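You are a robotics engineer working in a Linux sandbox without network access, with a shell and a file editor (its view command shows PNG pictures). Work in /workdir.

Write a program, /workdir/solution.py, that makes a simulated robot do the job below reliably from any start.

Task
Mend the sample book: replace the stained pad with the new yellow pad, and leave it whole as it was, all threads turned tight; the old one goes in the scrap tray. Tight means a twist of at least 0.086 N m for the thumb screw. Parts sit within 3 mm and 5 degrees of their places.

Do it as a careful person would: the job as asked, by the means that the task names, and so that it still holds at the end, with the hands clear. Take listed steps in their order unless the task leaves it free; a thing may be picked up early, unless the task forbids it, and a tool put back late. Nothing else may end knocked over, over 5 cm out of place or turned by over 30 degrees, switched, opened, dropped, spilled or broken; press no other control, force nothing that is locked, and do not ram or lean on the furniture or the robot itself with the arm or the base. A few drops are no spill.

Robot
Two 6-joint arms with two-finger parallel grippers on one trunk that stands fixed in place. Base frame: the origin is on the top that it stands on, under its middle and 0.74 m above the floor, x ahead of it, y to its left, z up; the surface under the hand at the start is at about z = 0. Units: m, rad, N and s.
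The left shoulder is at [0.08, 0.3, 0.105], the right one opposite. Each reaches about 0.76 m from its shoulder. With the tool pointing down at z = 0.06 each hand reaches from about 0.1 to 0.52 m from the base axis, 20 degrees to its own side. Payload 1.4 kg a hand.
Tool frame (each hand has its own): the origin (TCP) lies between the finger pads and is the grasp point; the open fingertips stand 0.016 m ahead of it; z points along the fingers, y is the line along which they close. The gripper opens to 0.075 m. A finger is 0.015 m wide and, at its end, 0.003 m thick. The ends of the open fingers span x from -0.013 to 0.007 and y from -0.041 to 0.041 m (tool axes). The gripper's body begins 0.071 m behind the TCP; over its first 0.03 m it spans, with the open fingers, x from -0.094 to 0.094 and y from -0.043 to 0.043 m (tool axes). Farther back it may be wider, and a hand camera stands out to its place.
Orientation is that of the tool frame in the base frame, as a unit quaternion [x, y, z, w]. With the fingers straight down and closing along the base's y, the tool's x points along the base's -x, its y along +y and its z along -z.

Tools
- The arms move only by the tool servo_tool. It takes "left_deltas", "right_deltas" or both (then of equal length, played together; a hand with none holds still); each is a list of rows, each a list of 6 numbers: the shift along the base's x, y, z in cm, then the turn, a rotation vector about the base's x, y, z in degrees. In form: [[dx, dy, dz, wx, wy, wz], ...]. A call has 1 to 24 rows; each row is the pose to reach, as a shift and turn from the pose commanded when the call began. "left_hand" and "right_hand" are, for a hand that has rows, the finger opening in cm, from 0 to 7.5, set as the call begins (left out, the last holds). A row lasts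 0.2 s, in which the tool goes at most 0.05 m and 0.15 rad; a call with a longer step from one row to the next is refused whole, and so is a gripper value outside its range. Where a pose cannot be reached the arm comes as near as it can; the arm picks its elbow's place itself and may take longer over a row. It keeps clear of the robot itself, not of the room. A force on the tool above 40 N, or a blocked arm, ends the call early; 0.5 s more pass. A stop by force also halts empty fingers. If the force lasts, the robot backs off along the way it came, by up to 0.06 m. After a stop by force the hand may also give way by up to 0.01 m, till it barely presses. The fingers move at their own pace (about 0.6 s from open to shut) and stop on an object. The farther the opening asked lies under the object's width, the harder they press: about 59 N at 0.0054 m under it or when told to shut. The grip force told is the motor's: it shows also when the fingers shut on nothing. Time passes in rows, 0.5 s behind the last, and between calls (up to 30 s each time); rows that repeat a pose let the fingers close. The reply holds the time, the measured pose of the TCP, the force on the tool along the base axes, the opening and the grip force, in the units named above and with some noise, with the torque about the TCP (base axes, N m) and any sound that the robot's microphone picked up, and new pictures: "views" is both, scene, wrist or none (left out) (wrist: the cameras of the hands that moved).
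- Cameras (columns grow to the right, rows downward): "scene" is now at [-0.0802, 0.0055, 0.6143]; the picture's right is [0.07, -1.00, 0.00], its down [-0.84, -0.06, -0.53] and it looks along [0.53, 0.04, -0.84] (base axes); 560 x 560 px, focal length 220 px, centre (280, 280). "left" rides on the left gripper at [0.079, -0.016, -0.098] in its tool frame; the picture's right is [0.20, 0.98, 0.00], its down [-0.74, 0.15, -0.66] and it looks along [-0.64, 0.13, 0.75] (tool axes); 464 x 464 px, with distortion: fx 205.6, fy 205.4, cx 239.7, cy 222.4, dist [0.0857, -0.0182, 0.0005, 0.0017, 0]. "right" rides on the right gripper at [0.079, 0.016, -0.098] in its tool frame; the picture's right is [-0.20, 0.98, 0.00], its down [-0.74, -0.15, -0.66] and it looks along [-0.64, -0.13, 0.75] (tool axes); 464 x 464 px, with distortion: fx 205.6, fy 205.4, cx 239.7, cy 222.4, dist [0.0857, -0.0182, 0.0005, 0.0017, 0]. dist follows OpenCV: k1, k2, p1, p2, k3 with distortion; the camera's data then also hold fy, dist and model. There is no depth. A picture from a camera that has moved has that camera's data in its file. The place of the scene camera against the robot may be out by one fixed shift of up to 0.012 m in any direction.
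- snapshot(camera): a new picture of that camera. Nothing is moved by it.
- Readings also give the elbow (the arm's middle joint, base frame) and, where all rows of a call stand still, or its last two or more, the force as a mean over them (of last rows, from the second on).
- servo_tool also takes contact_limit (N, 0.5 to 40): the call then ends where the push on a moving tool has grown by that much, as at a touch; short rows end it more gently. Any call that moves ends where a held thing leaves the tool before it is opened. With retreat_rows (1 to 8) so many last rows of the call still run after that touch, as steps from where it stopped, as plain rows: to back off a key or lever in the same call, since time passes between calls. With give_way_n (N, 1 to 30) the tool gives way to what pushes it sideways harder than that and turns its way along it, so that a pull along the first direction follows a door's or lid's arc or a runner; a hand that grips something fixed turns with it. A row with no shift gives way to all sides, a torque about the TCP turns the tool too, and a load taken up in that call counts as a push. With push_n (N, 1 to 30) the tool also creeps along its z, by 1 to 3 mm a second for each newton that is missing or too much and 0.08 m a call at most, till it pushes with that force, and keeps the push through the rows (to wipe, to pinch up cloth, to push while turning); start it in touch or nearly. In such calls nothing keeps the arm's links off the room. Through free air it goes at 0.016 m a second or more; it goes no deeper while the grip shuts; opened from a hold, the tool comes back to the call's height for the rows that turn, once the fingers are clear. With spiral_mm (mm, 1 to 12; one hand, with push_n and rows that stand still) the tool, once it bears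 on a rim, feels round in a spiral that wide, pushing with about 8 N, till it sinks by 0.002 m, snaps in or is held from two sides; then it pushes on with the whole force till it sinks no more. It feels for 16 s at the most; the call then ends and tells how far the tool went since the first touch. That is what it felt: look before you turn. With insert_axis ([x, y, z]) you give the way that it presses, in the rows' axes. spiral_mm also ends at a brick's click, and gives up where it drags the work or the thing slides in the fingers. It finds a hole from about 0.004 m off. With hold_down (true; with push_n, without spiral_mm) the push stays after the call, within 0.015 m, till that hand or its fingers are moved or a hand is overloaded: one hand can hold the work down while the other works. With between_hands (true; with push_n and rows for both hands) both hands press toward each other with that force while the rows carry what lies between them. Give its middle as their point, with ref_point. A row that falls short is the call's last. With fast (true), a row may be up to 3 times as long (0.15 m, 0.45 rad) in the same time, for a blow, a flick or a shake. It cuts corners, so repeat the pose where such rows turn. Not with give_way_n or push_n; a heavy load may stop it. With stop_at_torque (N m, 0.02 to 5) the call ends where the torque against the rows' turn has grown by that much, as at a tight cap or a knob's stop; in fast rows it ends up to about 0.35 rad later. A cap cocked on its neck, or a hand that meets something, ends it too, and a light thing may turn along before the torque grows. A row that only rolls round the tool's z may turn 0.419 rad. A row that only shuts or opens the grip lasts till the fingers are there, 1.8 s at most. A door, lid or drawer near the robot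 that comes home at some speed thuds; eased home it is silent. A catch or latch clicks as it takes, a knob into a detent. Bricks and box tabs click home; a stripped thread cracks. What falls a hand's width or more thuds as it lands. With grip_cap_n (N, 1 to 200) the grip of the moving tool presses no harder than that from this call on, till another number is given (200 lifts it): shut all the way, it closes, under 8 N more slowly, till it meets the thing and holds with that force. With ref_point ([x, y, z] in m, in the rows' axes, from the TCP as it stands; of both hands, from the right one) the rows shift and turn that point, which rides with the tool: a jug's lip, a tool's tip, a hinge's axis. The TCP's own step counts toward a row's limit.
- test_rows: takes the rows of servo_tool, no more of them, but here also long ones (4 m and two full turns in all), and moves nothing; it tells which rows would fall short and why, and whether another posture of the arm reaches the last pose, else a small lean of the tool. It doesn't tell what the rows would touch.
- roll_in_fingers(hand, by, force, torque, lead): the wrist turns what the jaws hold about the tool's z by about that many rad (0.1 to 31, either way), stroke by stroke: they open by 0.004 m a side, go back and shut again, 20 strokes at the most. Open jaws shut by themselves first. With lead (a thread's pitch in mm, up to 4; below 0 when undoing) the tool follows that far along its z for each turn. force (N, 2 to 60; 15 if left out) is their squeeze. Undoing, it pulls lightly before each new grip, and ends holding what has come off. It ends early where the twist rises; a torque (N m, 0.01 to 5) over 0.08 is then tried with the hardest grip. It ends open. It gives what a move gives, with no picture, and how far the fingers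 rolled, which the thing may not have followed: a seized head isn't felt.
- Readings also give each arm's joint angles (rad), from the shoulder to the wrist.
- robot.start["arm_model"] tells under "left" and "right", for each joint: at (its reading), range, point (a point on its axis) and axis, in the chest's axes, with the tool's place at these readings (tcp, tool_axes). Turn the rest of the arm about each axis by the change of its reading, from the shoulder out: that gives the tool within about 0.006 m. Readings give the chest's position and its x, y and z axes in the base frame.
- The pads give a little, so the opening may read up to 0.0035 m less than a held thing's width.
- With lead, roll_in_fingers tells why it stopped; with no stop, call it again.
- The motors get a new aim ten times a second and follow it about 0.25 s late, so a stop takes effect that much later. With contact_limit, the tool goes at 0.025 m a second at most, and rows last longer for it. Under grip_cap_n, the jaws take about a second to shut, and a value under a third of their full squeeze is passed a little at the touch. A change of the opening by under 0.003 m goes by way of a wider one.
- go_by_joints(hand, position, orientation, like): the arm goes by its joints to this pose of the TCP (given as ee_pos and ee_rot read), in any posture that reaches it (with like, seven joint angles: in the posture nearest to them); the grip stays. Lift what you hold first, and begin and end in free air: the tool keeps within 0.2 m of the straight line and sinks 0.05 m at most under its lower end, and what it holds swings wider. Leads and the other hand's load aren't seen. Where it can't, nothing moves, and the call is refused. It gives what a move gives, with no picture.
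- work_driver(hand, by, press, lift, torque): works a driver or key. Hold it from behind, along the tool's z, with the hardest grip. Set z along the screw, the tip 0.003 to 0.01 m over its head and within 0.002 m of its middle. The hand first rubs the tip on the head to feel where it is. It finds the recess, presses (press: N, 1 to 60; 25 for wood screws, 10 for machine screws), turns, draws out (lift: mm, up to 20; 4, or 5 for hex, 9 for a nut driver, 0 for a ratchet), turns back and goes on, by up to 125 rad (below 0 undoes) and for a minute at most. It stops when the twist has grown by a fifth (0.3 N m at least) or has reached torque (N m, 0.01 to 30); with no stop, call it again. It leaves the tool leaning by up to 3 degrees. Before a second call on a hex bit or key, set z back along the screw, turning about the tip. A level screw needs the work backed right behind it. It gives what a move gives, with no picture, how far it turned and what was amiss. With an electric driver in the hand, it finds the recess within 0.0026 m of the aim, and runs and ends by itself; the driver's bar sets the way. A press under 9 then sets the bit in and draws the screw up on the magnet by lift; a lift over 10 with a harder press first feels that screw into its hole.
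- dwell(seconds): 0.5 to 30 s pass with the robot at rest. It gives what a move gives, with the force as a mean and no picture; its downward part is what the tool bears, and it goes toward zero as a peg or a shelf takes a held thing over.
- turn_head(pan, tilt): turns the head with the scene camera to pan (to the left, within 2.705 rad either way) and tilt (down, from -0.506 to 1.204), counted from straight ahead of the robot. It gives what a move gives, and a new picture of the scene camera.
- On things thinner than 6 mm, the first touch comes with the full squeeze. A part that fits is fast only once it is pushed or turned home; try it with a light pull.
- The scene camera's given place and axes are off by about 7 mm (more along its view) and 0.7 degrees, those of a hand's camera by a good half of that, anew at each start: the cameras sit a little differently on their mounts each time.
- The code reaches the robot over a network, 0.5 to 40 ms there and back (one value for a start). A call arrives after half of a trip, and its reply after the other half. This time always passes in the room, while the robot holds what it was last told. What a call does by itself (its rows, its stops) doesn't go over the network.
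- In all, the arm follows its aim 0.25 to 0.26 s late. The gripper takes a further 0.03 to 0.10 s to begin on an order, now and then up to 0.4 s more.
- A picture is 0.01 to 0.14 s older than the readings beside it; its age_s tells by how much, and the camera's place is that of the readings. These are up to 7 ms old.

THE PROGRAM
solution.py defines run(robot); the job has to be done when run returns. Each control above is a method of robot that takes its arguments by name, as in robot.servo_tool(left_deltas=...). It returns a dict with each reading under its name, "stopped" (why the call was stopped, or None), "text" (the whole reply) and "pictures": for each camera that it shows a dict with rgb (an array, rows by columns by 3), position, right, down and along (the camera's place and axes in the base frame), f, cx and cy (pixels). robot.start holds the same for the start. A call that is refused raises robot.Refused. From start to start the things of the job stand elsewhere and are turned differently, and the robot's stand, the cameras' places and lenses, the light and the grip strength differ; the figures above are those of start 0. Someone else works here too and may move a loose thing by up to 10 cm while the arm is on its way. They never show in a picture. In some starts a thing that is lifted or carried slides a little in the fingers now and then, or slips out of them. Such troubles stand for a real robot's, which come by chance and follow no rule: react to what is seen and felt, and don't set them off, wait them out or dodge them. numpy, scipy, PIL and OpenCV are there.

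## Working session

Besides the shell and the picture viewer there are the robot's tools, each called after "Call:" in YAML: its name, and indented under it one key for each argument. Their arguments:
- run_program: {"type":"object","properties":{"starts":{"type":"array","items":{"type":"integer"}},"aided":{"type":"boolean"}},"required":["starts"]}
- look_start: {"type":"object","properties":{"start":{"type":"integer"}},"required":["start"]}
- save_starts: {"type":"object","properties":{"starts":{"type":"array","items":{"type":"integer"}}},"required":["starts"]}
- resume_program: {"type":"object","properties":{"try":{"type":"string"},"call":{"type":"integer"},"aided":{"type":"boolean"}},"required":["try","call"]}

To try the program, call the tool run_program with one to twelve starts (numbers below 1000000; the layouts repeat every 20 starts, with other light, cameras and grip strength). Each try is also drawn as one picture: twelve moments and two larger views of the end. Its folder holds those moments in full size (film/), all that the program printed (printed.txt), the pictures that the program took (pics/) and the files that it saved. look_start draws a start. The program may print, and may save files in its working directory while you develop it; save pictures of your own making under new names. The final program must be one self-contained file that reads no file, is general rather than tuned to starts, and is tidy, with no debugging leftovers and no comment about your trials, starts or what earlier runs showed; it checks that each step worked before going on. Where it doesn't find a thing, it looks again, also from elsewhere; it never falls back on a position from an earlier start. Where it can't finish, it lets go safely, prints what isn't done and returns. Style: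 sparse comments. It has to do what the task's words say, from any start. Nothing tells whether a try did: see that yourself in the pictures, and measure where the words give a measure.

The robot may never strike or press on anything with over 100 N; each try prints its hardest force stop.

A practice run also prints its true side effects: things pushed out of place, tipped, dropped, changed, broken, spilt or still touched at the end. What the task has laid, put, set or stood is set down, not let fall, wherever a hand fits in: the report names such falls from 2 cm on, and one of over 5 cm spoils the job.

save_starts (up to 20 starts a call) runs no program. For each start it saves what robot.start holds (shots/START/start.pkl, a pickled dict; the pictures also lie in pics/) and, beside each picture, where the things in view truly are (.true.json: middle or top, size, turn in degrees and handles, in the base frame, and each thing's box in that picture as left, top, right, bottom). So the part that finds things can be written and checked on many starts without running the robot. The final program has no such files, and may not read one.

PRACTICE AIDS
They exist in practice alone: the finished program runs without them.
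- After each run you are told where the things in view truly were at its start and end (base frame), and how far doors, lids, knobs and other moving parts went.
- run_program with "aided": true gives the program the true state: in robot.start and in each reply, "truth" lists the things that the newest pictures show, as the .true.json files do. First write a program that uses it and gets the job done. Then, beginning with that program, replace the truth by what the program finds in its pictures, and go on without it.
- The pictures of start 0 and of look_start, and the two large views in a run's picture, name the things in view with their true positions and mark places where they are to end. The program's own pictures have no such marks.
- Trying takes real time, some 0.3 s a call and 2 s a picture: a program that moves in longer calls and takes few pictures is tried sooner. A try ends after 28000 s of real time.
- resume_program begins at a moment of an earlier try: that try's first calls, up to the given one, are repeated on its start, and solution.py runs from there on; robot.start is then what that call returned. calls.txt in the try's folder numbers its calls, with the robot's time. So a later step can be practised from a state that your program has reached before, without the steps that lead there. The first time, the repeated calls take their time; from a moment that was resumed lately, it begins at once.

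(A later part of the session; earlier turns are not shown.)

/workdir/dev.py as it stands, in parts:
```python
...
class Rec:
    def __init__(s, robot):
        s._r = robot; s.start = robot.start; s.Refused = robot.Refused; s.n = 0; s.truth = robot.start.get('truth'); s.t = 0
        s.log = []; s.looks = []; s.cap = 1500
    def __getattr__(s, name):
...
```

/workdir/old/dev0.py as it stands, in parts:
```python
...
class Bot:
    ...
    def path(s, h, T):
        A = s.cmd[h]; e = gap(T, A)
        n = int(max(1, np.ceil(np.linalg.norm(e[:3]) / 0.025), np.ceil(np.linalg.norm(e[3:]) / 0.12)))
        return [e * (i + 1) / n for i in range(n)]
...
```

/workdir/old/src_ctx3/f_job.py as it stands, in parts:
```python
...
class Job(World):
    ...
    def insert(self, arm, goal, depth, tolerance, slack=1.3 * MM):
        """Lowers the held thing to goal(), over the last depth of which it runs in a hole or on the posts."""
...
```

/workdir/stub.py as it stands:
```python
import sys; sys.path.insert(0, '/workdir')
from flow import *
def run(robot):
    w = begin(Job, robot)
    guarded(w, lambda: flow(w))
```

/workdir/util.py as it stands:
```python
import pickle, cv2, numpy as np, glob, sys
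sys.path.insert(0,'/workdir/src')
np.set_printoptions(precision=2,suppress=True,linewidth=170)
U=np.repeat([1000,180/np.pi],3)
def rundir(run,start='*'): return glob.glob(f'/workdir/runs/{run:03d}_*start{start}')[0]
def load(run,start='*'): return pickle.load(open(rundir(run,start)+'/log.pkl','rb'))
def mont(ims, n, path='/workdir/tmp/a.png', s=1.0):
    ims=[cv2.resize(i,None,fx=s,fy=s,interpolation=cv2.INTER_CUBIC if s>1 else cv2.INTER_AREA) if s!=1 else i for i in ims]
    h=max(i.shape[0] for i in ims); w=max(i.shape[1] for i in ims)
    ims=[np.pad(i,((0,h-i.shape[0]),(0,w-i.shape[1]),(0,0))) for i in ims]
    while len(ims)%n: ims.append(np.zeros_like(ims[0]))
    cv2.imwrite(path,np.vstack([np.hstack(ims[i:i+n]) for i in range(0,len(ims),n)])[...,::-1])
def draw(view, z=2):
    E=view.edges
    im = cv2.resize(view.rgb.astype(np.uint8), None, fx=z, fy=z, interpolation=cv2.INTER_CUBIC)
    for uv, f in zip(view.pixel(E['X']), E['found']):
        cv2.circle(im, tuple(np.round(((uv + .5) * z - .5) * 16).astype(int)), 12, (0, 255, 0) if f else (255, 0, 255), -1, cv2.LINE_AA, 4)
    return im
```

Call:
run_program:
  starts: [300,301,303,304,305,307,309,310,311,315,317,318]

```text
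start 300: the program ran to its end; ended at 1062 s after 678 calls; force stops 0; side effects: none; picture: runs/035_start300/film.png
truly, at the start (base frame, m): blue pad middle [0.332, 0.023, 0.02], turned -90.0 degrees; green pad middle [0.332, 0.023, 0.029], turned -90.0 degrees; yellow pad middle [0.272, 0.248, 0.025], turned -90.0 degrees; titled cover middle [0.332, 0.023, 0.045], turned -90.0 degrees; thumb screw middle [0.347, 0.078, 0.049], turned -90.0 degrees; thumb screw middle [0.347, -0.032, 0.049], turned -90.0 degrees; stained pad middle [0.332, 0.023, 0.038], turned -90.0 degrees; scrap tray top [0.277, -0.202, 0.016], turned -90.0 degrees; scrap tray middle [0.277, -0.202, 0.023], turned -90.0 degrees; leaflet middle [0.635, 0.119, 0.133], turned -92.0 degrees; grey work board middle [0.357, 0.023, 0.012], turned -90.0 degrees; back cover middle [0.332, 0.023, 0.029], turned -90.0 degrees; blue paste cloth middle [0.282, -0.62, 0.027], its own corners [[0.344, -0.62, 0.015], [0.302, -0.696, 0.006], [0.351, -0.654, 0.006], [0.242, -0.529, 0.001]], 20% lying open; rag tray middle [0.387, -0.632, 0.007], turned -90.0 degrees; yellow duster middle [0.514, -0.643, 0.024], its own corners [[0.421, -0.615, 0.007], [0.455, -0.665, 0.006], [0.565, -0.721, 0.006], [0.52, -0.542, 0.016]], 25% lying open
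truly, at the end (base frame, m): blue pad middle [0.332, 0.023, 0.02], turned -90.0 degrees; green pad middle [0.331, 0.023, 0.029], turned -90.0 degrees; yellow pad middle [0.331, 0.024, 0.038], turned -91.0 degrees; titled cover middle [0.332, 0.024, 0.045], turned -91.0 degrees; thumb screw middle [0.347, 0.078, 0.049], turned 15.0 degrees; thumb screw middle [0.347, -0.032, 0.049], turned -20.0 degrees; stained pad middle [0.278, -0.204, 0.021], turned -89.0 degrees; scrap tray top [0.277, -0.202, 0.016], turned -90.0 degrees; scrap tray middle [0.277, -0.202, 0.023], turned -90.0 degrees; blue paste cloth middle [0.282, -0.62, 0.027], its own corners [[0.344, -0.62, 0.015], [0.302, -0.696, 0.006], [0.351, -0.654, 0.006], [0.242, -0.529, 0.001]], 20% lying open; rag tray middle [0.387, -0.632, 0.007], turned -90.0 degrees; back cover middle [0.332, 0.023, 0.029], turned -90.0 degrees; grey work board middle [0.357, 0.023, 0.012], turned -90.0 degrees; yellow duster middle [0.514, -0.643, 0.024], its own corners [[0.421, -0.615, 0.007], [0.455, -0.665, 0.006], [0.565, -0.721, 0.006], [0.52, -0.542, 0.016]], 25% lying open; leaflet middle [0.635, 0.119, 0.133], turned -92.0 degrees
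The sample book is mended.

start 301: the program ran to its end; ended at 1085 s after 669 calls; force stops 0; side effects: none; picture: runs/035_start301/film.png
truly, at the start (base frame, m): blue pad middle [0.332, 0.023, 0.02], turned -90.0 degrees; green pad middle [0.332, 0.023, 0.029], turned -90.0 degrees; yellow pad middle [0.272, 0.248, 0.025], turned -90.0 degrees; titled cover middle [0.332, 0.023, 0.045], turned -90.0 degrees; thumb screw middle [0.347, 0.078, 0.049], turned -90.0 degrees; thumb screw middle [0.347, -0.032, 0.049], turned -90.0 degrees; stained pad middle [0.332, 0.023, 0.038], turned -90.0 degrees; scrap tray top [0.277, -0.202, 0.016], turned -90.0 degrees; scrap tray middle [0.277, -0.202, 0.023], turned -90.0 degrees; grey work board middle [0.357, 0.023, 0.012], turned -90.0 degrees; back cover middle [0.332, 0.023, 0.029], turned -90.0 degrees; leaflet middle [0.634, 0.02, 0.133], turned -87.0 degrees; blue paste cloth middle [0.282, -0.62, 0.027], its own corners [[0.344, -0.62, 0.015], [0.302, -0.696, 0.006], [0.351, -0.654, 0.006], [0.242, -0.529, 0.001]], 20% lying open; rag tray middle [0.387, -0.632, 0.007], turned -90.0 degrees; yellow duster middle [0.514, -0.643, 0.024], its own corners [[0.421, -0.615, 0.007], [0.455, -0.665, 0.006], [0.565, -0.721, 0.006], [0.52, -0.542, 0.016]], 25% lying open
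truly, at the end (base frame, m): blue pad middle [0.332, 0.024, 0.02], turned -91.0 degrees; green pad middle [0.332, 0.024, 0.029], turned -91.0 degrees; yellow pad middle [0.332, 0.023, 0.038], turned -90.0 degrees; titled cover middle [0.332, 0.024, 0.045], turned -91.0 degrees; thumb screw middle [0.347, 0.078, 0.049], turned 6.0 degrees; thumb screw middle [0.347, -0.032, 0.049], turned 2.0 degrees; stained pad middle [0.277, -0.202, 0.021], turned -90.0 degrees; scrap tray top [0.277, -0.202, 0.016], turned -90.0 degrees; scrap tray middle [0.277, -0.202, 0.023], turned -90.0 degrees; blue paste cloth middle [0.282, -0.62, 0.027], its own corners [[0.344, -0.62, 0.015], [0.302, -0.696, 0.006], [0.351, -0.654, 0.006], [0.242, -0.529, 0.001]], 20% lying open; rag tray middle [0.387, -0.632, 0.007], turned -90.0 degrees; back cover middle [0.332, 0.024, 0.029], turned -90.0 degrees; grey work board middle [0.357, 0.023, 0.012], turned -90.0 degrees; yellow duster middle [0.514, -0.643, 0.024], its own corners [[0.421, -0.615, 0.007], [0.455, -0.665, 0.006], [0.565, -0.721, 0.006], [0.52, -0.542, 0.016]], 25% lying open
The sample book is mended.

start 303: the program ran to its end; ended at 1136 s after 723 calls; force stops 0; side effects: none; picture: runs/035_start303/film.png
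truly, at the start (base frame, m): blue pad middle [0.332, -0.027, 0.02], turned -90.0 degrees; green pad middle [0.332, -0.027, 0.029], turned -90.0 degrees; yellow pad middle [0.272, 0.198, 0.025], turned -90.0 degrees; titled cover middle [0.332, -0.027, 0.045], turned -90.0 degrees; thumb screw middle [0.347, 0.028, 0.049], turned -90.0 degrees; thumb screw middle [0.347, -0.082, 0.049], turned -90.0 degrees; stained pad middle [0.332, -0.027, 0.038], turned -90.0 degrees; scrap tray top [0.277, -0.252, 0.016], turned -90.0 degrees; scrap tray middle [0.277, -0.252, 0.023], turned -90.0 degrees; grey work board middle [0.357, -0.027, 0.012], turned -90.0 degrees; back cover middle [0.332, -0.027, 0.029], turned -90.0 degrees; leaflet middle [0.648, -0.024, 0.133], turned -90.0 degrees; blue paste cloth middle [0.282, -0.67, 0.027], its own corners [[0.344, -0.67, 0.015], [0.302, -0.746, 0.006], [0.351, -0.704, 0.006], [0.242, -0.579, 0.001]], 20% lying open; rag tray middle [0.387, -0.682, 0.007], turned -90.0 degrees; yellow duster middle [0.514, -0.693, 0.024], its own corners [[0.421, -0.665, 0.007], [0.455, -0.715, 0.006], [0.565, -0.771, 0.006], [0.52, -0.592, 0.016]], 25% lying open
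truly, at the end (base frame, m): blue pad middle [0.332, -0.027, 0.02], turned -90.0 degrees; green pad middle [0.332, -0.027, 0.029], turned -90.0 degrees; yellow pad middle [0.332, -0.027, 0.038], turned -90.0 degrees; titled cover middle [0.332, -0.027, 0.045], turned -90.0 degrees; thumb screw middle [0.347, 0.028, 0.049], turned 3.0 degrees; thumb screw middle [0.347, -0.082, 0.049], turned 8.0 degrees; stained pad middle [0.276, -0.252, 0.021], turned -90.0 degrees; scrap tray top [0.277, -0.252, 0.016], turned -90.0 degrees; scrap tray middle [0.277, -0.252, 0.023], turned -90.0 degrees; blue paste cloth middle [0.282, -0.67, 0.027], its own corners [[0.344, -0.67, 0.015], [0.302, -0.746, 0.006], [0.351, -0.704, 0.006], [0.242, -0.579, 0.001]], 20% lying open; back cover middle [0.332, -0.027, 0.029], turned -90.0 degrees; grey work board middle [0.357, -0.027, 0.012], turned -90.0 degrees; rag tray middle [0.387, -0.682, 0.007], turned -90.0 degrees; yellow duster middle [0.514, -0.693, 0.024], its own corners [[0.421, -0.665, 0.007], [0.455, -0.715, 0.006], [0.565, -0.771, 0.006], [0.52, -0.592, 0.016]], 25% lying open
The sample book is mended.

start 304: the program ran to its end; ended at 2732 s after 1616 calls; force stops 0; side effects: none; picture: runs/035_start304/film.png
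truly, at the start (base frame, m): blue pad middle [0.332, 0.073, 0.02], turned -90.0 degrees; green pad middle [0.332, 0.073, 0.029], turned -90.0 degrees; yellow pad middle [0.272, 0.298, 0.025], turned -90.0 degrees; titled cover middle [0.332, 0.073, 0.045], turned -90.0 degrees; thumb screw middle [0.347, 0.128, 0.049], turned -90.0 degrees; thumb screw middle [0.347, 0.018, 0.049], turned -90.0 degrees; stained pad middle [0.332, 0.073, 0.038], turned -90.0 degrees; scrap tray top [0.277, -0.152, 0.016], turned -90.0 degrees; scrap tray middle [0.277, -0.152, 0.023], turned -90.0 degrees; grey work board middle [0.357, 0.073, 0.012], turned -90.0 degrees; back cover middle [0.332, 0.073, 0.029], turned -90.0 degrees; rag tray middle [0.387, -0.582, 0.007], turned -90.0 degrees; blue paste cloth middle [0.282, -0.57, 0.027], its own corners [[0.344, -0.57, 0.015], [0.302, -0.646, 0.006], [0.351, -0.604, 0.006], [0.242, -0.479, 0.001]], 20% lying open; leaflet middle [0.641, 0.073, 0.133], turned -90.0 degrees; yellow duster middle [0.514, -0.593, 0.024], its own corners [[0.421, -0.565, 0.007], [0.455, -0.615, 0.006], [0.565, -0.671, 0.006], [0.52, -0.492, 0.016]], 25% lying open
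truly, at the end (base frame, m): blue pad middle [0.331, 0.072, 0.021], turned -90.0 degrees; green pad middle [0.331, 0.072, 0.03], turned -90.0 degrees; yellow pad middle [0.331, 0.073, 0.039], turned -90.0 degrees; titled cover middle [0.331, 0.072, 0.045], turned -90.0 degrees; thumb screw middle [0.401, -0.06, 0.023], turned -135.0 degrees; thumb screw middle [0.441, 0.05, 0.027], turned 70.0 degrees; stained pad middle [0.278, -0.151, 0.021], turned -90.0 degrees; scrap tray top [0.277, -0.152, 0.016], turned -90.0 degrees; blue paste cloth middle [0.282, -0.57, 0.027], its own corners [[0.344, -0.57, 0.015], [0.302, -0.646, 0.006], [0.351, -0.604, 0.006], [0.242, -0.479, 0.001]], 20% lying open; scrap tray middle [0.277, -0.152, 0.023], turned -90.0 degrees; rag tray middle [0.387, -0.582, 0.007], turned -90.0 degrees; back cover middle [0.331, 0.072, 0.029], turned -90.0 degrees; grey work board middle [0.357, 0.073, 0.012], turned -90.0 degrees; yellow duster middle [0.514, -0.593, 0.024], its own corners [[0.421, -0.565, 0.007], [0.455, -0.615, 0.006], [0.565, -0.671, 0.006], [0.52, -0.492, 0.016]], 25% lying open; leaflet middle [0.641, 0.073, 0.133], turned -90.0 degrees
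Trouble: the left thumb screw slipped out of the fingers.
Trouble: the left thumb screw slipped out of the fingers.
Trouble: the left thumb screw slipped out of the fingers.
Not done: turn the left thumb screw tight; turn the right thumb screw tight.

start 305: the program ran to its end; ended at 1100 s after 697 calls; force stops 0; side effects: none; picture: runs/035_start305/film.png
truly, at the start (base frame, m): blue pad middle [0.282, 0.123, 0.02], turned -90.0 degrees; green pad middle [0.282, 0.123, 0.029], turned -90.0 degrees; yellow pad middle [0.222, 0.348, 0.025], turned -90.0 degrees; titled cover middle [0.282, 0.123, 0.045], turned -90.0 degrees; thumb screw middle [0.297, 0.178, 0.049], turned -90.0 degrees; thumb screw middle [0.297, 0.068, 0.049], turned -90.0 degrees; stained pad middle [0.282, 0.123, 0.038], turned -90.0 degrees; scrap tray top [0.227, -0.102, 0.016], turned -90.0 degrees; grey work board middle [0.307, 0.123, 0.012], turned -90.0 degrees; back cover middle [0.282, 0.123, 0.029], turned -90.0 degrees; leaflet middle [0.592, 0.131, 0.133], turned -92.0 degrees; rag tray middle [0.337, -0.532, 0.007], turned -90.0 degrees; scrap tray middle [0.227, -0.102, 0.023], turned -90.0 degrees; yellow duster middle [0.464, -0.543, 0.024], its own corners [[0.371, -0.515, 0.007], [0.405, -0.565, 0.006], [0.515, -0.621, 0.006], [0.47, -0.442, 0.016]], 25% lying open; blue paste cloth middle [0.232, -0.52, 0.027], its own corners [[0.294, -0.52, 0.015], [0.252, -0.596, 0.006], [0.301, -0.554, 0.006], [0.192, -0.429, 0.001]], 20% lying open
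truly, at the end (base frame, m): blue pad middle [0.281, 0.122, 0.02], turned -90.0 degrees; green pad middle [0.282, 0.122, 0.029], turned -90.0 degrees; yellow pad middle [0.281, 0.123, 0.038], turned -91.0 degrees; titled cover middle [0.281, 0.123, 0.045], turned -91.0 degrees; thumb screw middle [0.297, 0.177, 0.049], turned 16.0 degrees; thumb screw middle [0.296, 0.067, 0.049], turned 15.0 degrees; stained pad middle [0.228, -0.102, 0.021], turned -89.0 degrees; scrap tray top [0.227, -0.102, 0.016], turned -90.0 degrees; blue paste cloth middle [0.232, -0.52, 0.027], its own corners [[0.294, -0.52, 0.015], [0.252, -0.596, 0.006], [0.301, -0.554, 0.006], [0.192, -0.429, 0.001]], 20% lying open; rag tray middle [0.337, -0.532, 0.007], turned -90.0 degrees; back cover middle [0.282, 0.123, 0.029], turned -90.0 degrees; grey work board middle [0.307, 0.123, 0.012], turned -90.0 degrees; scrap tray middle [0.227, -0.102, 0.023], turned -90.0 degrees; yellow duster middle [0.464, -0.543, 0.024], its own corners [[0.371, -0.515, 0.007], [0.405, -0.565, 0.006], [0.515, -0.621, 0.006], [0.47, -0.442, 0.016]], 25% lying open; leaflet middle [0.592, 0.131, 0.133], turned -92.0 degrees
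The sample book is mended.

start 307: the program ran to its end; ended at 1054 s after 662 calls; force stops 0; side effects: none; picture: runs/035_start307/film.png
truly, at the start (base frame, m): blue pad middle [0.332, 0.123, 0.02], turned -90.0 degrees; green pad middle [0.332, 0.123, 0.029], turned -90.0 degrees; yellow pad middle [0.272, 0.348, 0.025], turned -90.0 degrees; titled cover middle [0.332, 0.123, 0.045], turned -90.0 degrees; thumb screw middle [0.347, 0.178, 0.049], turned -90.0 degrees; thumb screw middle [0.347, 0.068, 0.049], turned -90.0 degrees; stained pad middle [0.332, 0.123, 0.038], turned -90.0 degrees; scrap tray top [0.277, -0.102, 0.016], turned -90.0 degrees; grey work board middle [0.357, 0.123, 0.012], turned -90.0 degrees; back cover middle [0.332, 0.123, 0.029], turned -90.0 degrees; scrap tray middle [0.277, -0.102, 0.023], turned -90.0 degrees; rag tray middle [0.387, -0.532, 0.007], turned -90.0 degrees; blue paste cloth middle [0.282, -0.52, 0.027], its own corners [[0.344, -0.52, 0.015], [0.302, -0.596, 0.006], [0.351, -0.554, 0.006], [0.242, -0.429, 0.001]], 20% lying open; leaflet middle [0.637, 0.117, 0.133], turned -93.0 degrees; yellow duster middle [0.514, -0.543, 0.024], its own corners [[0.421, -0.515, 0.007], [0.455, -0.565, 0.006], [0.565, -0.621, 0.006], [0.52, -0.442, 0.016]], 25% lying open
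truly, at the end (base frame, m): blue pad middle [0.332, 0.122, 0.02], turned -91.0 degrees; green pad middle [0.332, 0.122, 0.029], turned -91.0 degrees; yellow pad middle [0.332, 0.123, 0.038], turned -90.0 degrees; titled cover middle [0.332, 0.123, 0.045], turned -90.0 degrees; thumb screw middle [0.347, 0.177, 0.049], turned 15.0 degrees; thumb screw middle [0.347, 0.067, 0.049], turned 4.0 degrees; stained pad middle [0.276, -0.102, 0.021], turned -90.0 degrees; scrap tray top [0.277, -0.102, 0.016], turned -90.0 degrees; blue paste cloth middle [0.282, -0.52, 0.027], its own corners [[0.344, -0.52, 0.015], [0.302, -0.596, 0.006], [0.351, -0.554, 0.006], [0.242, -0.429, 0.001]], 20% lying open; rag tray middle [0.387, -0.532, 0.007], turned -90.0 degrees; back cover middle [0.332, 0.122, 0.029], turned -90.0 degrees; grey work board middle [0.357, 0.123, 0.012], turned -90.0 degrees; scrap tray middle [0.277, -0.102, 0.023], turned -90.0 degrees; yellow duster middle [0.514, -0.543, 0.024], its own corners [[0.421, -0.515, 0.007], [0.455, -0.565, 0.006], [0.565, -0.621, 0.006], [0.52, -0.442, 0.016]], 25% lying open; leaflet middle [0.637, 0.117, 0.133], turned -93.0 degrees
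The sample book is mended.

start 309: the program ran to its end; ended at 1132 s after 729 calls; force stops 0; side effects: none; picture: runs/035_start309/film.png
truly, at the start (base frame, m): blue pad middle [0.332, 0.073, 0.02], turned -90.0 degrees; green pad middle [0.332, 0.073, 0.029], turned -90.0 degrees; yellow pad middle [0.272, 0.298, 0.025], turned -90.0 degrees; titled cover middle [0.332, 0.073, 0.045], turned -90.0 degrees; thumb screw middle [0.347, 0.128, 0.049], turned -90.0 degrees; thumb screw middle [0.347, 0.018, 0.049], turned -90.0 degrees; stained pad middle [0.332, 0.073, 0.038], turned -90.0 degrees; scrap tray top [0.277, -0.152, 0.016], turned -90.0 degrees; scrap tray middle [0.277, -0.152, 0.023], turned -90.0 degrees; grey work board middle [0.357, 0.073, 0.012], turned -90.0 degrees; back cover middle [0.332, 0.073, 0.029], turned -90.0 degrees; rag tray middle [0.387, -0.582, 0.007], turned -90.0 degrees; blue paste cloth middle [0.282, -0.57, 0.027], its own corners [[0.344, -0.57, 0.015], [0.302, -0.646, 0.006], [0.351, -0.604, 0.006], [0.242, -0.479, 0.001]], 20% lying open; yellow duster middle [0.514, -0.593, 0.024], its own corners [[0.421, -0.565, 0.007], [0.455, -0.615, 0.006], [0.565, -0.671, 0.006], [0.52, -0.492, 0.016]], 25% lying open; leaflet middle [0.635, 0.018, 0.133], turned -93.0 degrees
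truly, at the end (base frame, m): blue pad middle [0.332, 0.073, 0.02], turned -90.0 degrees; green pad middle [0.333, 0.073, 0.029], turned -90.0 degrees; yellow pad middle [0.333, 0.074, 0.038], turned -90.0 degrees; titled cover middle [0.333, 0.073, 0.045], turned -90.0 degrees; thumb screw middle [0.347, 0.128, 0.049], turned 10.0 degrees; thumb screw middle [0.347, 0.018, 0.049], turned 11.0 degrees; stained pad middle [0.277, -0.153, 0.021], turned -90.0 degrees; scrap tray top [0.277, -0.152, 0.016], turned -90.0 degrees; blue paste cloth middle [0.282, -0.57, 0.027], its own corners [[0.344, -0.57, 0.015], [0.302, -0.646, 0.006], [0.351, -0.604, 0.006], [0.242, -0.479, 0.001]], 20% lying open; scrap tray middle [0.277, -0.152, 0.023], turned -90.0 degrees; rag tray middle [0.387, -0.582, 0.007], turned -90.0 degrees; back cover middle [0.332, 0.073, 0.029], turned -90.0 degrees; grey work board middle [0.357, 0.073, 0.012], turned -90.0 degrees; yellow duster middle [0.514, -0.593, 0.024], its own corners [[0.421, -0.565, 0.007], [0.455, -0.615, 0.006], [0.565, -0.671, 0.006], [0.52, -0.492, 0.016]], 25% lying open
Trouble: the new pad slipped out of the fingers.
The sample book is mended.

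start 310: the program ran to its end; ended at 1203 s after 744 calls; force stops 0; side effects: none; picture: runs/035_start310/film.png
truly, at the start (base frame, m): blue pad middle [0.332, -0.027, 0.02], turned -90.0 degrees; green pad middle [0.332, -0.027, 0.029], turned -90.0 degrees; yellow pad middle [0.272, 0.198, 0.025], turned -90.0 degrees; titled cover middle [0.332, -0.027, 0.045], turned -90.0 degrees; thumb screw middle [0.347, 0.028, 0.049], turned -90.0 degrees; thumb screw middle [0.347, -0.082, 0.049], turned -90.0 degrees; stained pad middle [0.332, -0.027, 0.038], turned -90.0 degrees; scrap tray top [0.277, -0.252, 0.016], turned -90.0 degrees; scrap tray middle [0.277, -0.252, 0.023], turned -90.0 degrees; grey work board middle [0.357, -0.027, 0.012], turned -90.0 degrees; back cover middle [0.332, -0.027, 0.029], turned -90.0 degrees; leaflet middle [0.634, -0.1, 0.133], turned -93.0 degrees; blue paste cloth middle [0.282, -0.67, 0.027], its own corners [[0.344, -0.67, 0.015], [0.302, -0.746, 0.006], [0.351, -0.704, 0.006], [0.242, -0.579, 0.001]], 20% lying open; rag tray middle [0.387, -0.682, 0.007], turned -90.0 degrees; yellow duster middle [0.514, -0.693, 0.024], its own corners [[0.421, -0.665, 0.007], [0.455, -0.715, 0.006], [0.565, -0.771, 0.006], [0.52, -0.592, 0.016]], 25% lying open
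truly, at the end (base frame, m): blue pad middle [0.332, -0.027, 0.02], turned -90.0 degrees; green pad middle [0.332, -0.027, 0.029], turned -90.0 degrees; yellow pad middle [0.332, -0.027, 0.038], turned -90.0 degrees; titled cover middle [0.332, -0.027, 0.045], turned -90.0 degrees; thumb screw middle [0.347, 0.028, 0.049], turned 16.0 degrees; thumb screw middle [0.347, -0.082, 0.049], turned 9.0 degrees; stained pad middle [0.277, -0.252, 0.021], turned -90.0 degrees; scrap tray top [0.277, -0.252, 0.016], turned -90.0 degrees; scrap tray middle [0.277, -0.252, 0.023], turned -90.0 degrees; blue paste cloth middle [0.282, -0.67, 0.027], its own corners [[0.344, -0.67, 0.015], [0.302, -0.746, 0.006], [0.351, -0.704, 0.006], [0.242, -0.579, 0.001]], 20% lying open; back cover middle [0.332, -0.027, 0.029], turned -90.0 degrees; grey work board middle [0.357, -0.027, 0.012], turned -90.0 degrees; rag tray middle [0.387, -0.682, 0.007], turned -90.0 degrees; yellow duster middle [0.514, -0.693, 0.024], its own corners [[0.421, -0.665, 0.007], [0.455, -0.715, 0.006], [0.565, -0.771, 0.006], [0.52, -0.592, 0.016]], 25% lying open; leaflet middle [0.634, -0.1, 0.133], turned -93.0 degrees
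The sample book is mended.

start 311: the program ran to its end; ended at 1028 s after 616 calls; force stops 0; side effects: none; picture: runs/035_start311/film.png
truly, at the start (base frame, m): blue pad middle [0.282, 0.123, 0.02], turned -90.0 degrees; green pad middle [0.282, 0.123, 0.029], turned -90.0 degrees; yellow pad middle [0.222, 0.348, 0.025], turned -90.0 degrees; titled cover middle [0.282, 0.123, 0.045], turned -90.0 degrees; thumb screw middle [0.297, 0.178, 0.049], turned -90.0 degrees; thumb screw middle [0.297, 0.068, 0.049], turned -90.0 degrees; stained pad middle [0.282, 0.123, 0.038], turned -90.0 degrees; scrap tray top [0.227, -0.102, 0.016], turned -90.0 degrees; grey work board middle [0.307, 0.123, 0.012], turned -90.0 degrees; back cover middle [0.282, 0.123, 0.029], turned -90.0 degrees; rag tray middle [0.337, -0.532, 0.007], turned -90.0 degrees; yellow duster middle [0.464, -0.543, 0.024], its own corners [[0.371, -0.515, 0.007], [0.405, -0.565, 0.006], [0.515, -0.621, 0.006], [0.47, -0.442, 0.016]], 25% lying open; scrap tray middle [0.227, -0.102, 0.023], turned -90.0 degrees; blue paste cloth middle [0.232, -0.52, 0.027], its own corners [[0.294, -0.52, 0.015], [0.252, -0.596, 0.006], [0.301, -0.554, 0.006], [0.192, -0.429, 0.001]], 20% lying open; leaflet middle [0.591, 0.016, 0.133], turned -91.0 degrees
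truly, at the end (base frame, m): blue pad middle [0.282, 0.123, 0.02], turned -90.0 degrees; green pad middle [0.282, 0.123, 0.029], turned -90.0 degrees; yellow pad middle [0.282, 0.124, 0.038], turned -91.0 degrees; titled cover middle [0.282, 0.124, 0.045], turned -90.0 degrees; thumb screw middle [0.297, 0.178, 0.049], turned 17.0 degrees; thumb screw middle [0.297, 0.068, 0.049], turned 16.0 degrees; stained pad middle [0.226, -0.102, 0.021], turned -90.0 degrees; scrap tray top [0.227, -0.102, 0.016], turned -90.0 degrees; blue paste cloth middle [0.232, -0.52, 0.027], its own corners [[0.294, -0.52, 0.015], [0.252, -0.596, 0.006], [0.301, -0.554, 0.006], [0.192, -0.429, 0.001]], 20% lying open; rag tray middle [0.337, -0.532, 0.007], turned -90.0 degrees; back cover middle [0.282, 0.123, 0.029], turned -90.0 degrees; grey work board middle [0.307, 0.123, 0.012], turned -90.0 degrees; yellow duster middle [0.464, -0.543, 0.024], its own corners [[0.371, -0.515, 0.007], [0.405, -0.565, 0.006], [0.515, -0.621, 0.006], [0.47, -0.442, 0.016]], 25% lying open; scrap tray middle [0.227, -0.102, 0.023], turned -90.0 degrees; leaflet middle [0.591, 0.016, 0.133], turned -91.0 degrees
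The sample book is mended.

start 315: the program ran to its end; ended at 1161 s after 751 calls; force stops 0; side effects: none; picture: runs/035_start315/film.png
truly, at the start (base frame, m): blue pad middle [0.282, 0.023, 0.02], turned -90.0 degrees; green pad middle [0.282, 0.023, 0.029], turned -90.0 degrees; yellow pad middle [0.222, 0.248, 0.025], turned -90.0 degrees; titled cover middle [0.282, 0.023, 0.045], turned -90.0 degrees; thumb screw middle [0.297, 0.078, 0.049], turned -90.0 degrees; thumb screw middle [0.297, -0.032, 0.049], turned -90.0 degrees; stained pad middle [0.282, 0.023, 0.038], turned -90.0 degrees; scrap tray top [0.227, -0.202, 0.016], turned -90.0 degrees; scrap tray middle [0.227, -0.202, 0.023], turned -90.0 degrees; grey work board middle [0.307, 0.023, 0.012], turned -90.0 degrees; back cover middle [0.282, 0.023, 0.029], turned -90.0 degrees; leaflet middle [0.581, 0.028, 0.133], turned -93.0 degrees; rag tray middle [0.337, -0.632, 0.007], turned -90.0 degrees; yellow duster middle [0.464, -0.643, 0.024], its own corners [[0.371, -0.615, 0.007], [0.405, -0.665, 0.006], [0.515, -0.721, 0.006], [0.47, -0.542, 0.016]], 25% lying open; blue paste cloth middle [0.232, -0.62, 0.027], its own corners [[0.294, -0.62, 0.015], [0.252, -0.696, 0.006], [0.301, -0.654, 0.006], [0.192, -0.529, 0.001]], 20% lying open
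truly, at the end (base frame, m): blue pad middle [0.283, 0.023, 0.02], turned -91.0 degrees; green pad middle [0.283, 0.023, 0.029], turned -91.0 degrees; yellow pad middle [0.282, 0.024, 0.038], turned -90.0 degrees; titled cover middle [0.283, 0.024, 0.045], turned -90.0 degrees; thumb screw middle [0.298, 0.078, 0.049], turned 14.0 degrees; thumb screw middle [0.297, -0.032, 0.049], turned 3.0 degrees; stained pad middle [0.228, -0.202, 0.021], turned -90.0 degrees; scrap tray top [0.227, -0.202, 0.016], turned -90.0 degrees; scrap tray middle [0.227, -0.202, 0.023], turned -90.0 degrees; blue paste cloth middle [0.232, -0.62, 0.027], its own corners [[0.294, -0.62, 0.015], [0.252, -0.696, 0.006], [0.301, -0.654, 0.006], [0.192, -0.529, 0.001]], 20% lying open; rag tray middle [0.337, -0.632, 0.007], turned -90.0 degrees; back cover middle [0.282, 0.023, 0.029], turned -90.0 degrees; grey work board middle [0.307, 0.023, 0.012], turned -90.0 degrees; yellow duster middle [0.464, -0.643, 0.024], its own corners [[0.371, -0.615, 0.007], [0.405, -0.665, 0.006], [0.515, -0.721, 0.006], [0.47, -0.542, 0.016]], 25% lying open
Trouble: the left arm was stopped (stopped in row 5 (left hand): the held thing left the tool; the commanded pose is now the measured one).
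The sample book is mended.

start 317: the program ran to its end; ended at 1088 s after 707 calls; force stops 0; side effects: none; picture: runs/035_start317/film.png
truly, at the start (base frame, m): blue pad middle [0.332, 0.023, 0.02], turned -90.0 degrees; green pad middle [0.332, 0.023, 0.029], turned -90.0 degrees; yellow pad middle [0.272, 0.248, 0.025], turned -90.0 degrees; titled cover middle [0.332, 0.023, 0.045], turned -90.0 degrees; thumb screw middle [0.347, 0.078, 0.049], turned -90.0 degrees; thumb screw middle [0.347, -0.032, 0.049], turned -90.0 degrees; stained pad middle [0.332, 0.023, 0.038], turned -90.0 degrees; scrap tray top [0.277, -0.202, 0.016], turned -90.0 degrees; scrap tray middle [0.277, -0.202, 0.023], turned -90.0 degrees; grey work board middle [0.357, 0.023, 0.012], turned -90.0 degrees; back cover middle [0.332, 0.023, 0.029], turned -90.0 degrees; blue paste cloth middle [0.282, -0.62, 0.027], its own corners [[0.344, -0.62, 0.015], [0.302, -0.696, 0.006], [0.351, -0.654, 0.006], [0.242, -0.529, 0.001]], 20% lying open; rag tray middle [0.387, -0.632, 0.007], turned -90.0 degrees; leaflet middle [0.637, 0.005, 0.133], turned -91.0 degrees; yellow duster middle [0.514, -0.643, 0.024], its own corners [[0.421, -0.615, 0.007], [0.455, -0.665, 0.006], [0.565, -0.721, 0.006], [0.52, -0.542, 0.016]], 25% lying open
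truly, at the end (base frame, m): blue pad middle [0.332, 0.023, 0.02], turned -90.0 degrees; green pad middle [0.332, 0.023, 0.029], turned -90.0 degrees; yellow pad middle [0.332, 0.024, 0.038], turned -90.0 degrees; titled cover middle [0.332, 0.024, 0.045], turned -90.0 degrees; thumb screw middle [0.347, 0.078, 0.049], turned 6.0 degrees; thumb screw middle [0.347, -0.032, 0.049], turned -27.0 degrees; stained pad middle [0.278, -0.202, 0.021], turned -90.0 degrees; scrap tray top [0.277, -0.202, 0.016], turned -90.0 degrees; scrap tray middle [0.277, -0.202, 0.023], turned -90.0 degrees; blue paste cloth middle [0.282, -0.62, 0.027], its own corners [[0.344, -0.62, 0.015], [0.302, -0.696, 0.006], [0.351, -0.654, 0.006], [0.242, -0.529, 0.001]], 20% lying open; rag tray middle [0.387, -0.632, 0.007], turned -90.0 degrees; back cover middle [0.332, 0.023, 0.029], turned -90.0 degrees; grey work board middle [0.357, 0.023, 0.012], turned -90.0 degrees; yellow duster middle [0.514, -0.643, 0.024], its own corners [[0.421, -0.615, 0.007], [0.455, -0.665, 0.006], [0.565, -0.721, 0.006], [0.52, -0.542, 0.016]], 25% lying open
The sample book is mended.

start 318: the program ran to its end; ended at 1005 s after 635 calls; force stops 0; side effects: none; picture: runs/035_start318/film.png
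truly, at the start (base frame, m): blue pad middle [0.282, 0.123, 0.02], turned -90.0 degrees; green pad middle [0.282, 0.123, 0.029], turned -90.0 degrees; yellow pad middle [0.222, 0.348, 0.025], turned -90.0 degrees; titled cover middle [0.282, 0.123, 0.045], turned -90.0 degrees; thumb screw middle [0.297, 0.178, 0.049], turned -90.0 degrees; thumb screw middle [0.297, 0.068, 0.049], turned -90.0 degrees; stained pad middle [0.282, 0.123, 0.038], turned -90.0 degrees; scrap tray top [0.227, -0.102, 0.016], turned -90.0 degrees; grey work board middle [0.307, 0.123, 0.012], turned -90.0 degrees; back cover middle [0.282, 0.123, 0.029], turned -90.0 degrees; rag tray middle [0.337, -0.532, 0.007], turned -90.0 degrees; yellow duster middle [0.464, -0.543, 0.024], its own corners [[0.371, -0.515, 0.007], [0.405, -0.565, 0.006], [0.515, -0.621, 0.006], [0.47, -0.442, 0.016]], 25% lying open; scrap tray middle [0.227, -0.102, 0.023], turned -90.0 degrees; blue paste cloth middle [0.232, -0.52, 0.027], its own corners [[0.294, -0.52, 0.015], [0.252, -0.596, 0.006], [0.301, -0.554, 0.006], [0.192, -0.429, 0.001]], 20% lying open; leaflet middle [0.579, 0.049, 0.133], turned -91.0 degrees
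truly, at the end (base frame, m): blue pad middle [0.282, 0.123, 0.02], turned -90.0 degrees; green pad middle [0.282, 0.124, 0.029], turned -90.0 degrees; yellow pad middle [0.282, 0.124, 0.038], turned -90.0 degrees; titled cover middle [0.283, 0.124, 0.045], turned -90.0 degrees; thumb screw middle [0.297, 0.178, 0.049], turned 11.0 degrees; thumb screw middle [0.297, 0.068, 0.049], turned 4.0 degrees; stained pad middle [0.227, -0.102, 0.021], turned -90.0 degrees; scrap tray top [0.227, -0.102, 0.016], turned -90.0 degrees; blue paste cloth middle [0.232, -0.52, 0.027], its own corners [[0.294, -0.52, 0.015], [0.252, -0.596, 0.006], [0.301, -0.554, 0.006], [0.192, -0.429, 0.001]], 20% lying open; rag tray middle [0.337, -0.532, 0.007], turned -90.0 degrees; back cover middle [0.282, 0.123, 0.029], turned -90.0 degrees; grey work board middle [0.307, 0.123, 0.012], turned -90.0 degrees; scrap tray middle [0.227, -0.102, 0.023], turned -90.0 degrees; yellow duster middle [0.464, -0.543, 0.024], its own corners [[0.371, -0.515, 0.007], [0.405, -0.565, 0.006], [0.515, -0.621, 0.006], [0.47, -0.442, 0.016]], 25% lying open; leaflet middle [0.579, 0.049, 0.133], turned -91.0 degrees
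The sample book is mended.
```

```bash
cd /workdir && cp solution.py old/final_035.py; cp -r src old/src_035; ls runs/035_start304 | head; ls runs/035_start304/pics | wc -l; head -5 runs/035_start304/calls.txt | cut -c1-200; grep -n -i -E "left the|stopp|thud|slip" runs/035_start304/calls.txt | cut -c1-200 | head -20; cat replay.py
```

```text
calls.txt
film
film.png
pics
printed.txt
solution.py
778
1 1.9 s go_by_joints
2 1.9 s snapshot
3 6.6 s servo_tool
4 6.6 s snapshot
5 10.1 s servo_tool
"""re-runs the estimator on a recorded run; compares held things with the truth"""
from off import *
import time
class Fake: pass
def replay(run,start,upto=9999,show=None,quiet=False):
    LK={L['n']:L for L in looks(run,start)}; log=load(run,start)
    r=Fake(); 
    try: r.start=pickle.load(open(rundir(run,start)+'/start.pkl','rb'))
    except FileNotFoundError: r.start=pickle.load(open(f'/workdir/shots/{start}/start.pkl','rb'))
    w=World(r); w.base=pickle.load(open(rundir(run,start)+'/state_begun.pkl','rb')).base
    out=[]; views={}; byname={b.name:b for b in w.bodies}; last=None
    for n,name,kw,rep in log:
        if n>upto: break
        if 'left_ee_pos' in rep:
            for a in w.arms: a.read(rep)
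        if n not in LK: continue
        L=LK[n]; a=getattr(w,L['arm']); a.finger_mount=L.get('finger_mount',L['mount'])
        if 'slack' in L: a.slack=L['slack']
        v=mkview(L); pic=dict(rgb=v.rgb,f=v.f[0],fy=v.f[1],cx=v.centre[0]+.5,cy=v.centre[1]+.5,dist=v.dist,right=[1,0,0],down=[0,1,0],along=[0,0,1],position=[0,0,0])
        w.call=lambda *x,**k: dict(pictures={a.name:pic})
        loose={}
        for i,(b,(pose,holder),post) in enumerate(zip(w.bodies,L['pre'],L['post'])):
            if i==0: continue
            if b.name==L['held']:
                if a.held is not b:
                    if last['post'][i][2] is None: b.pose=last['post'][i][1]
                    Job.hold(w,a,b); tool=a.tool
                    a.grip=inv(last_tool)@b.pose; g=a.grip; b.pose=tool@g; Job.hold(w,a,b)
                continue
            if a.held is b: a.held=None; b.pose=pose
            if i>1:
                if holder:
                    bk=L['pre'][1][0]; p=inv(bk)@pose
                    w.seat(b,at(*(POSTS[i-6] if i>5 else (0,0)),p[2,3]/MM if i>5 else (43 if i==4 else 34)))
                else:
                    b.holder=None
                    if last is None or np.abs(pose-last['post'][i][1]).max()>1e-9: b.pose=pose
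            if post[2] is not None and post[2][0,0]>(0.8*MM)**2 or (post[2] is not None and i>1 and not holder): loose[b]=post[2]
        w.jostled=L['post'][1][2][0,0]>(0.3*MM)**2
        before=a.tool; bk=w.book.pose; v=w.look(a,loose); last=L; last_tool=a.tool
        res=dict(error=a.error.copy(),n=n,arm=a.name,tool=a.tool,jump=gap(a.tool,before)*U,old=gap(a.tool,L['tool'])*U,seen={b.name:(b.shown,b.seen) for b in w.bodies if b.cov is not None or b is w.board},merits=v.merits,sd=np.sqrt(np.diag(v.cov))*U,book=gap(w.book.pose,np.eye(4))*U,tbook=L['truth'][1])
        if a.held:
            i=w.bodies.index(a.held); t=L['truth'][i]; b=a.held
            if t:
                f=lambda P:(P@[0,0,.0025 if 'screw' in b.name else b.height/2,1])[:3]*1000-t[0]
                res.update(held=b.name,err=f(b.pose),olderr=f(L['post'][i][1]))
        if w.book in loose: w.book.pose=bk
        out.append(res)
        if show and n in show: views[n]=draw(v)
    return out,views
def report(out,each=False):
    for nm in sorted({o['held'] for o in out if 'held' in o}):
        e=np.array([o['err'] for o in out if o.get('held')==nm]); e0=np.array([o['olderr'] for o in out if o.get('held')==nm])
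        print('%-18s n=%2d'%(nm,len(e)),'mean',e.mean(0),'rms',np.sqrt((e**2).mean(0)),'| old rms',np.sqrt((e0**2).mean(0)))
    for arm in ('left','right'):
        e=[o['error'] for o in out if o['arm']==arm][-1]; print(arm,'foot',e[FOOTING]*U,'sag',e[SAG],'bl',e[BACKLASH]*1000,'mount',e[MOUNT]*U)
    print('ways',np.bincount([np.argmax(o['merits']) for o in out]))
    j=np.array([o['jump'] for o in out[10:]]); print('jump rms',np.sqrt((j**2).mean(0)),'max',np.abs(j).max(0))
```

View /workdir/runs/035_start304/film.png

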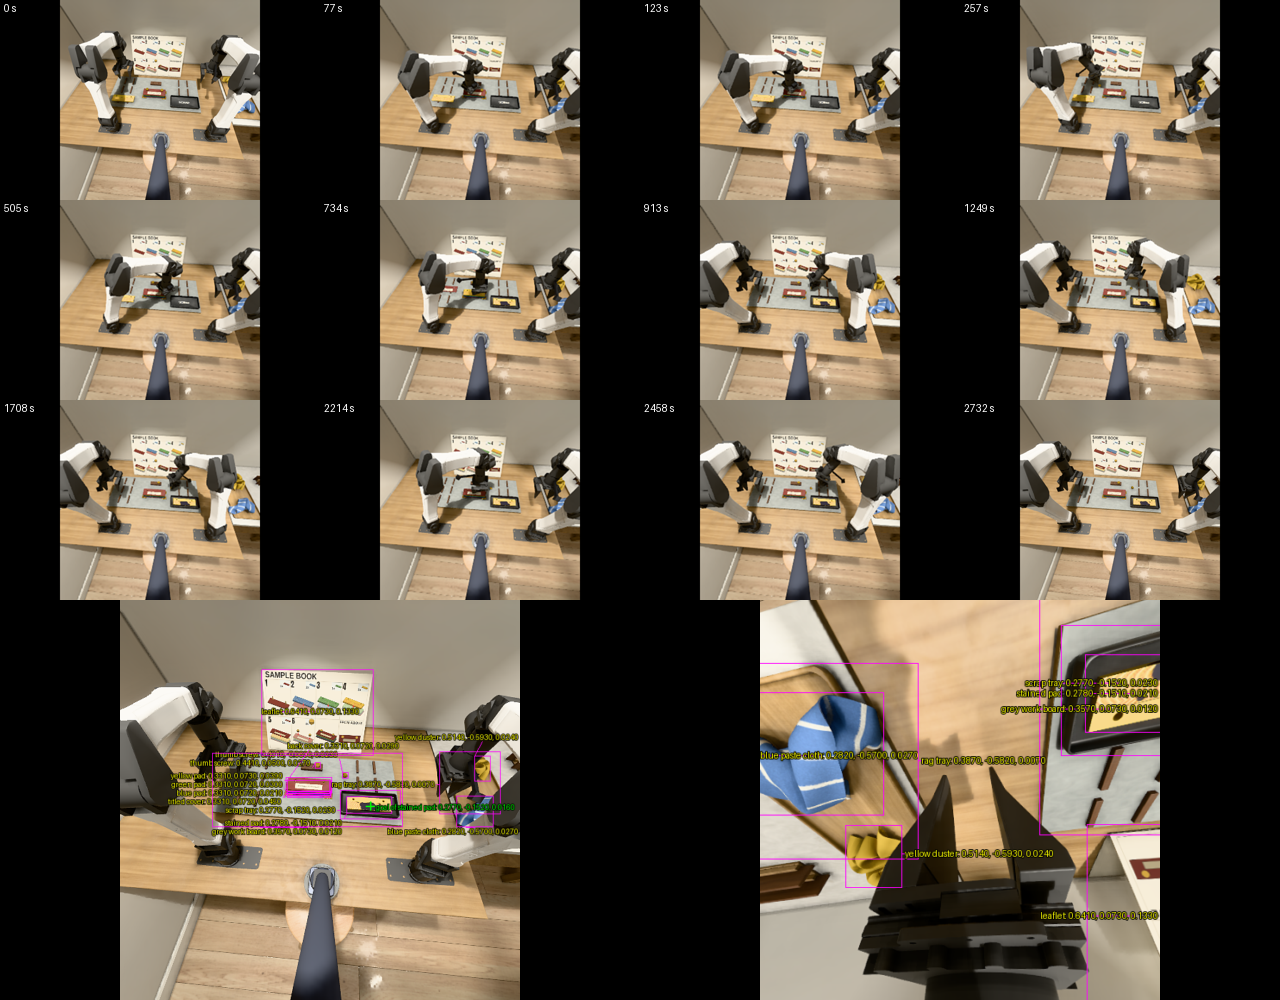

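```bash
cd /workdir && ls runs/035_start304/pics | grep png | tail -5; sed -n 470,480p runs/035_start304/calls.txt; python - <<'EOF'
import glob,cv2,numpy as np,sys
sys.path.insert(0,'/workdir')
from util import mont
fs=sorted(glob.glob('/workdir/runs/035_start304/pics/*.png'),key=lambda f:int(f.split('/')[-1].split('_')[0]))
print(len(fs))
ims=[]
for f in fs[-24:]:
    im=cv2.imread(f)[...,::-1].copy()
    im=im[60:340,100:380].copy(); cv2.putText(im,f.split('/')[-1][:-4],(4,14),0,.5,(255,0,0),1); ims.append(im)
mont(ims,6,s=0.9)
EOF
```

```text
976_left.png
982_right.png
984_right.png
994_right.png
996_right.png
470 735.1 s servo_tool
471 736.0 s servo_tool
472 737.4 s servo_tool
473 737.4 s snapshot
474 739.2 s servo_tool
475 740.5 s servo_tool
476 740.5 s snapshot
477 740.8 s snapshot
478 743.1 s servo_tool
479 743.1 s snapshot
480 745.3 s servo_tool
389
```

View /workdir/tmp/a.png

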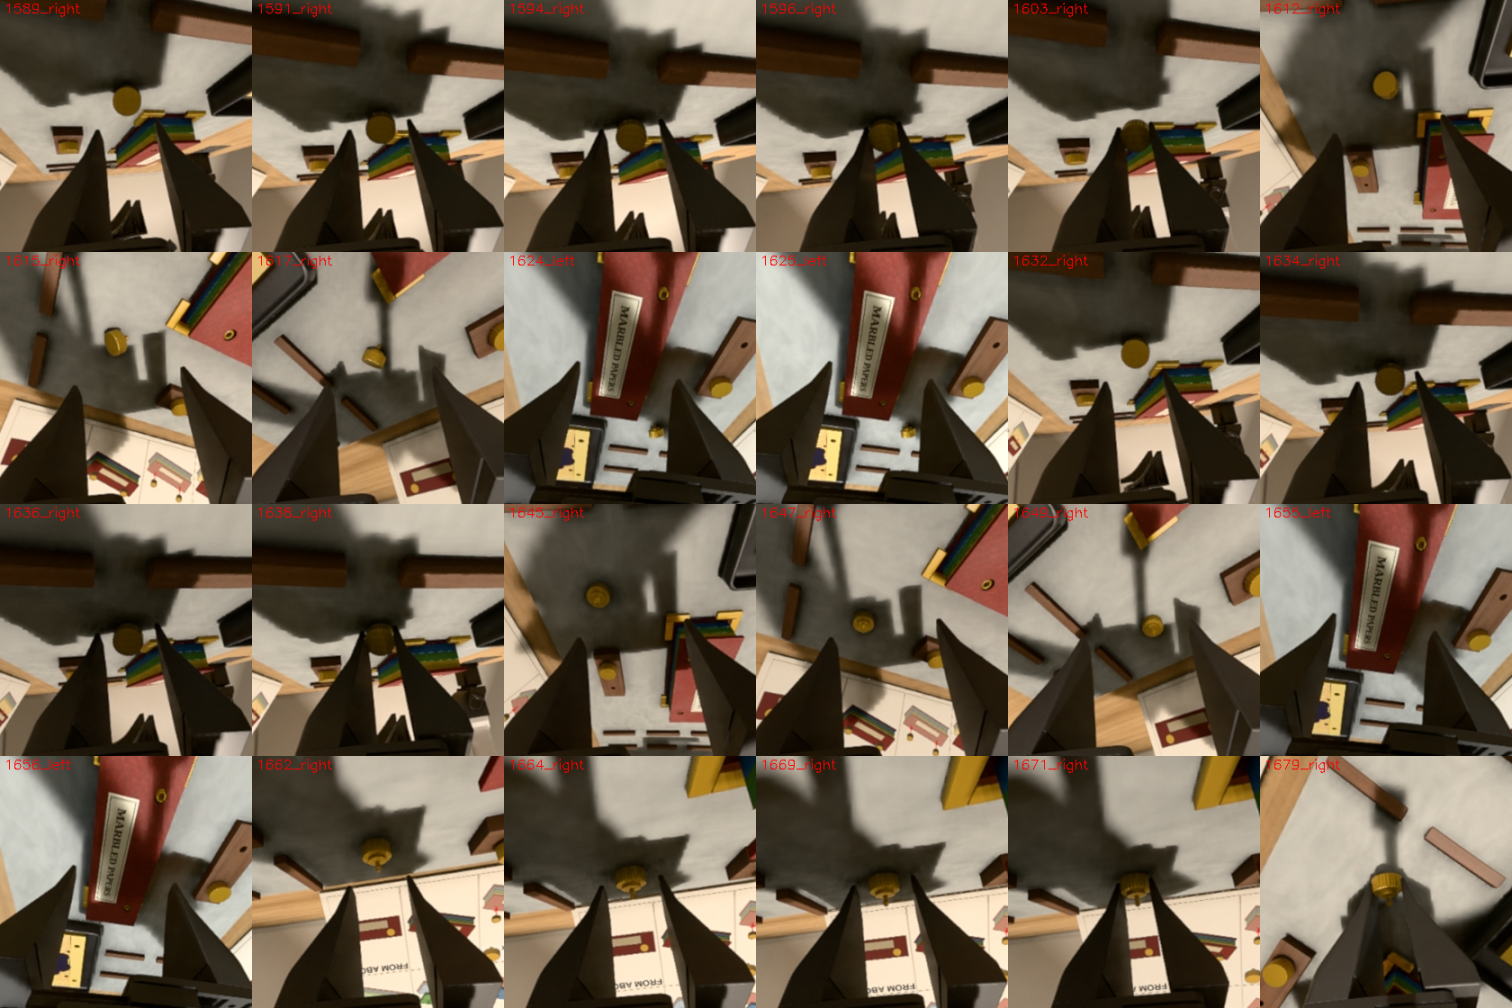

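```bash
cd /workdir && sed -i 's/s.cap = 1500/s.cap = 2000/' dev.py && cp stub.py solution.py && python - <<'EOF'
import glob,cv2,numpy as np,sys
sys.path.insert(0,'/workdir')
from util import mont
fs=sorted(glob.glob('/workdir/runs/035_start304/pics/*.png'),key=lambda f:int(f.split('/')[-1].split('_')[0]))
fs=[f for f in fs if 480<int(f.split('/')[-1].split('_')[0])<760]
print(len(fs))
ims=[]
for f in fs[:70]:
    im=cv2.imread(f)[...,::-1].copy()
    im=im[110:290,150:330].copy(); cv2.putText(im,f.split('/')[-1][:-4],(4,14),0,.5,(255,0,0),1); ims.append(im)
mont(ims,10,s=0.85)
EOF
```

```text
71
```

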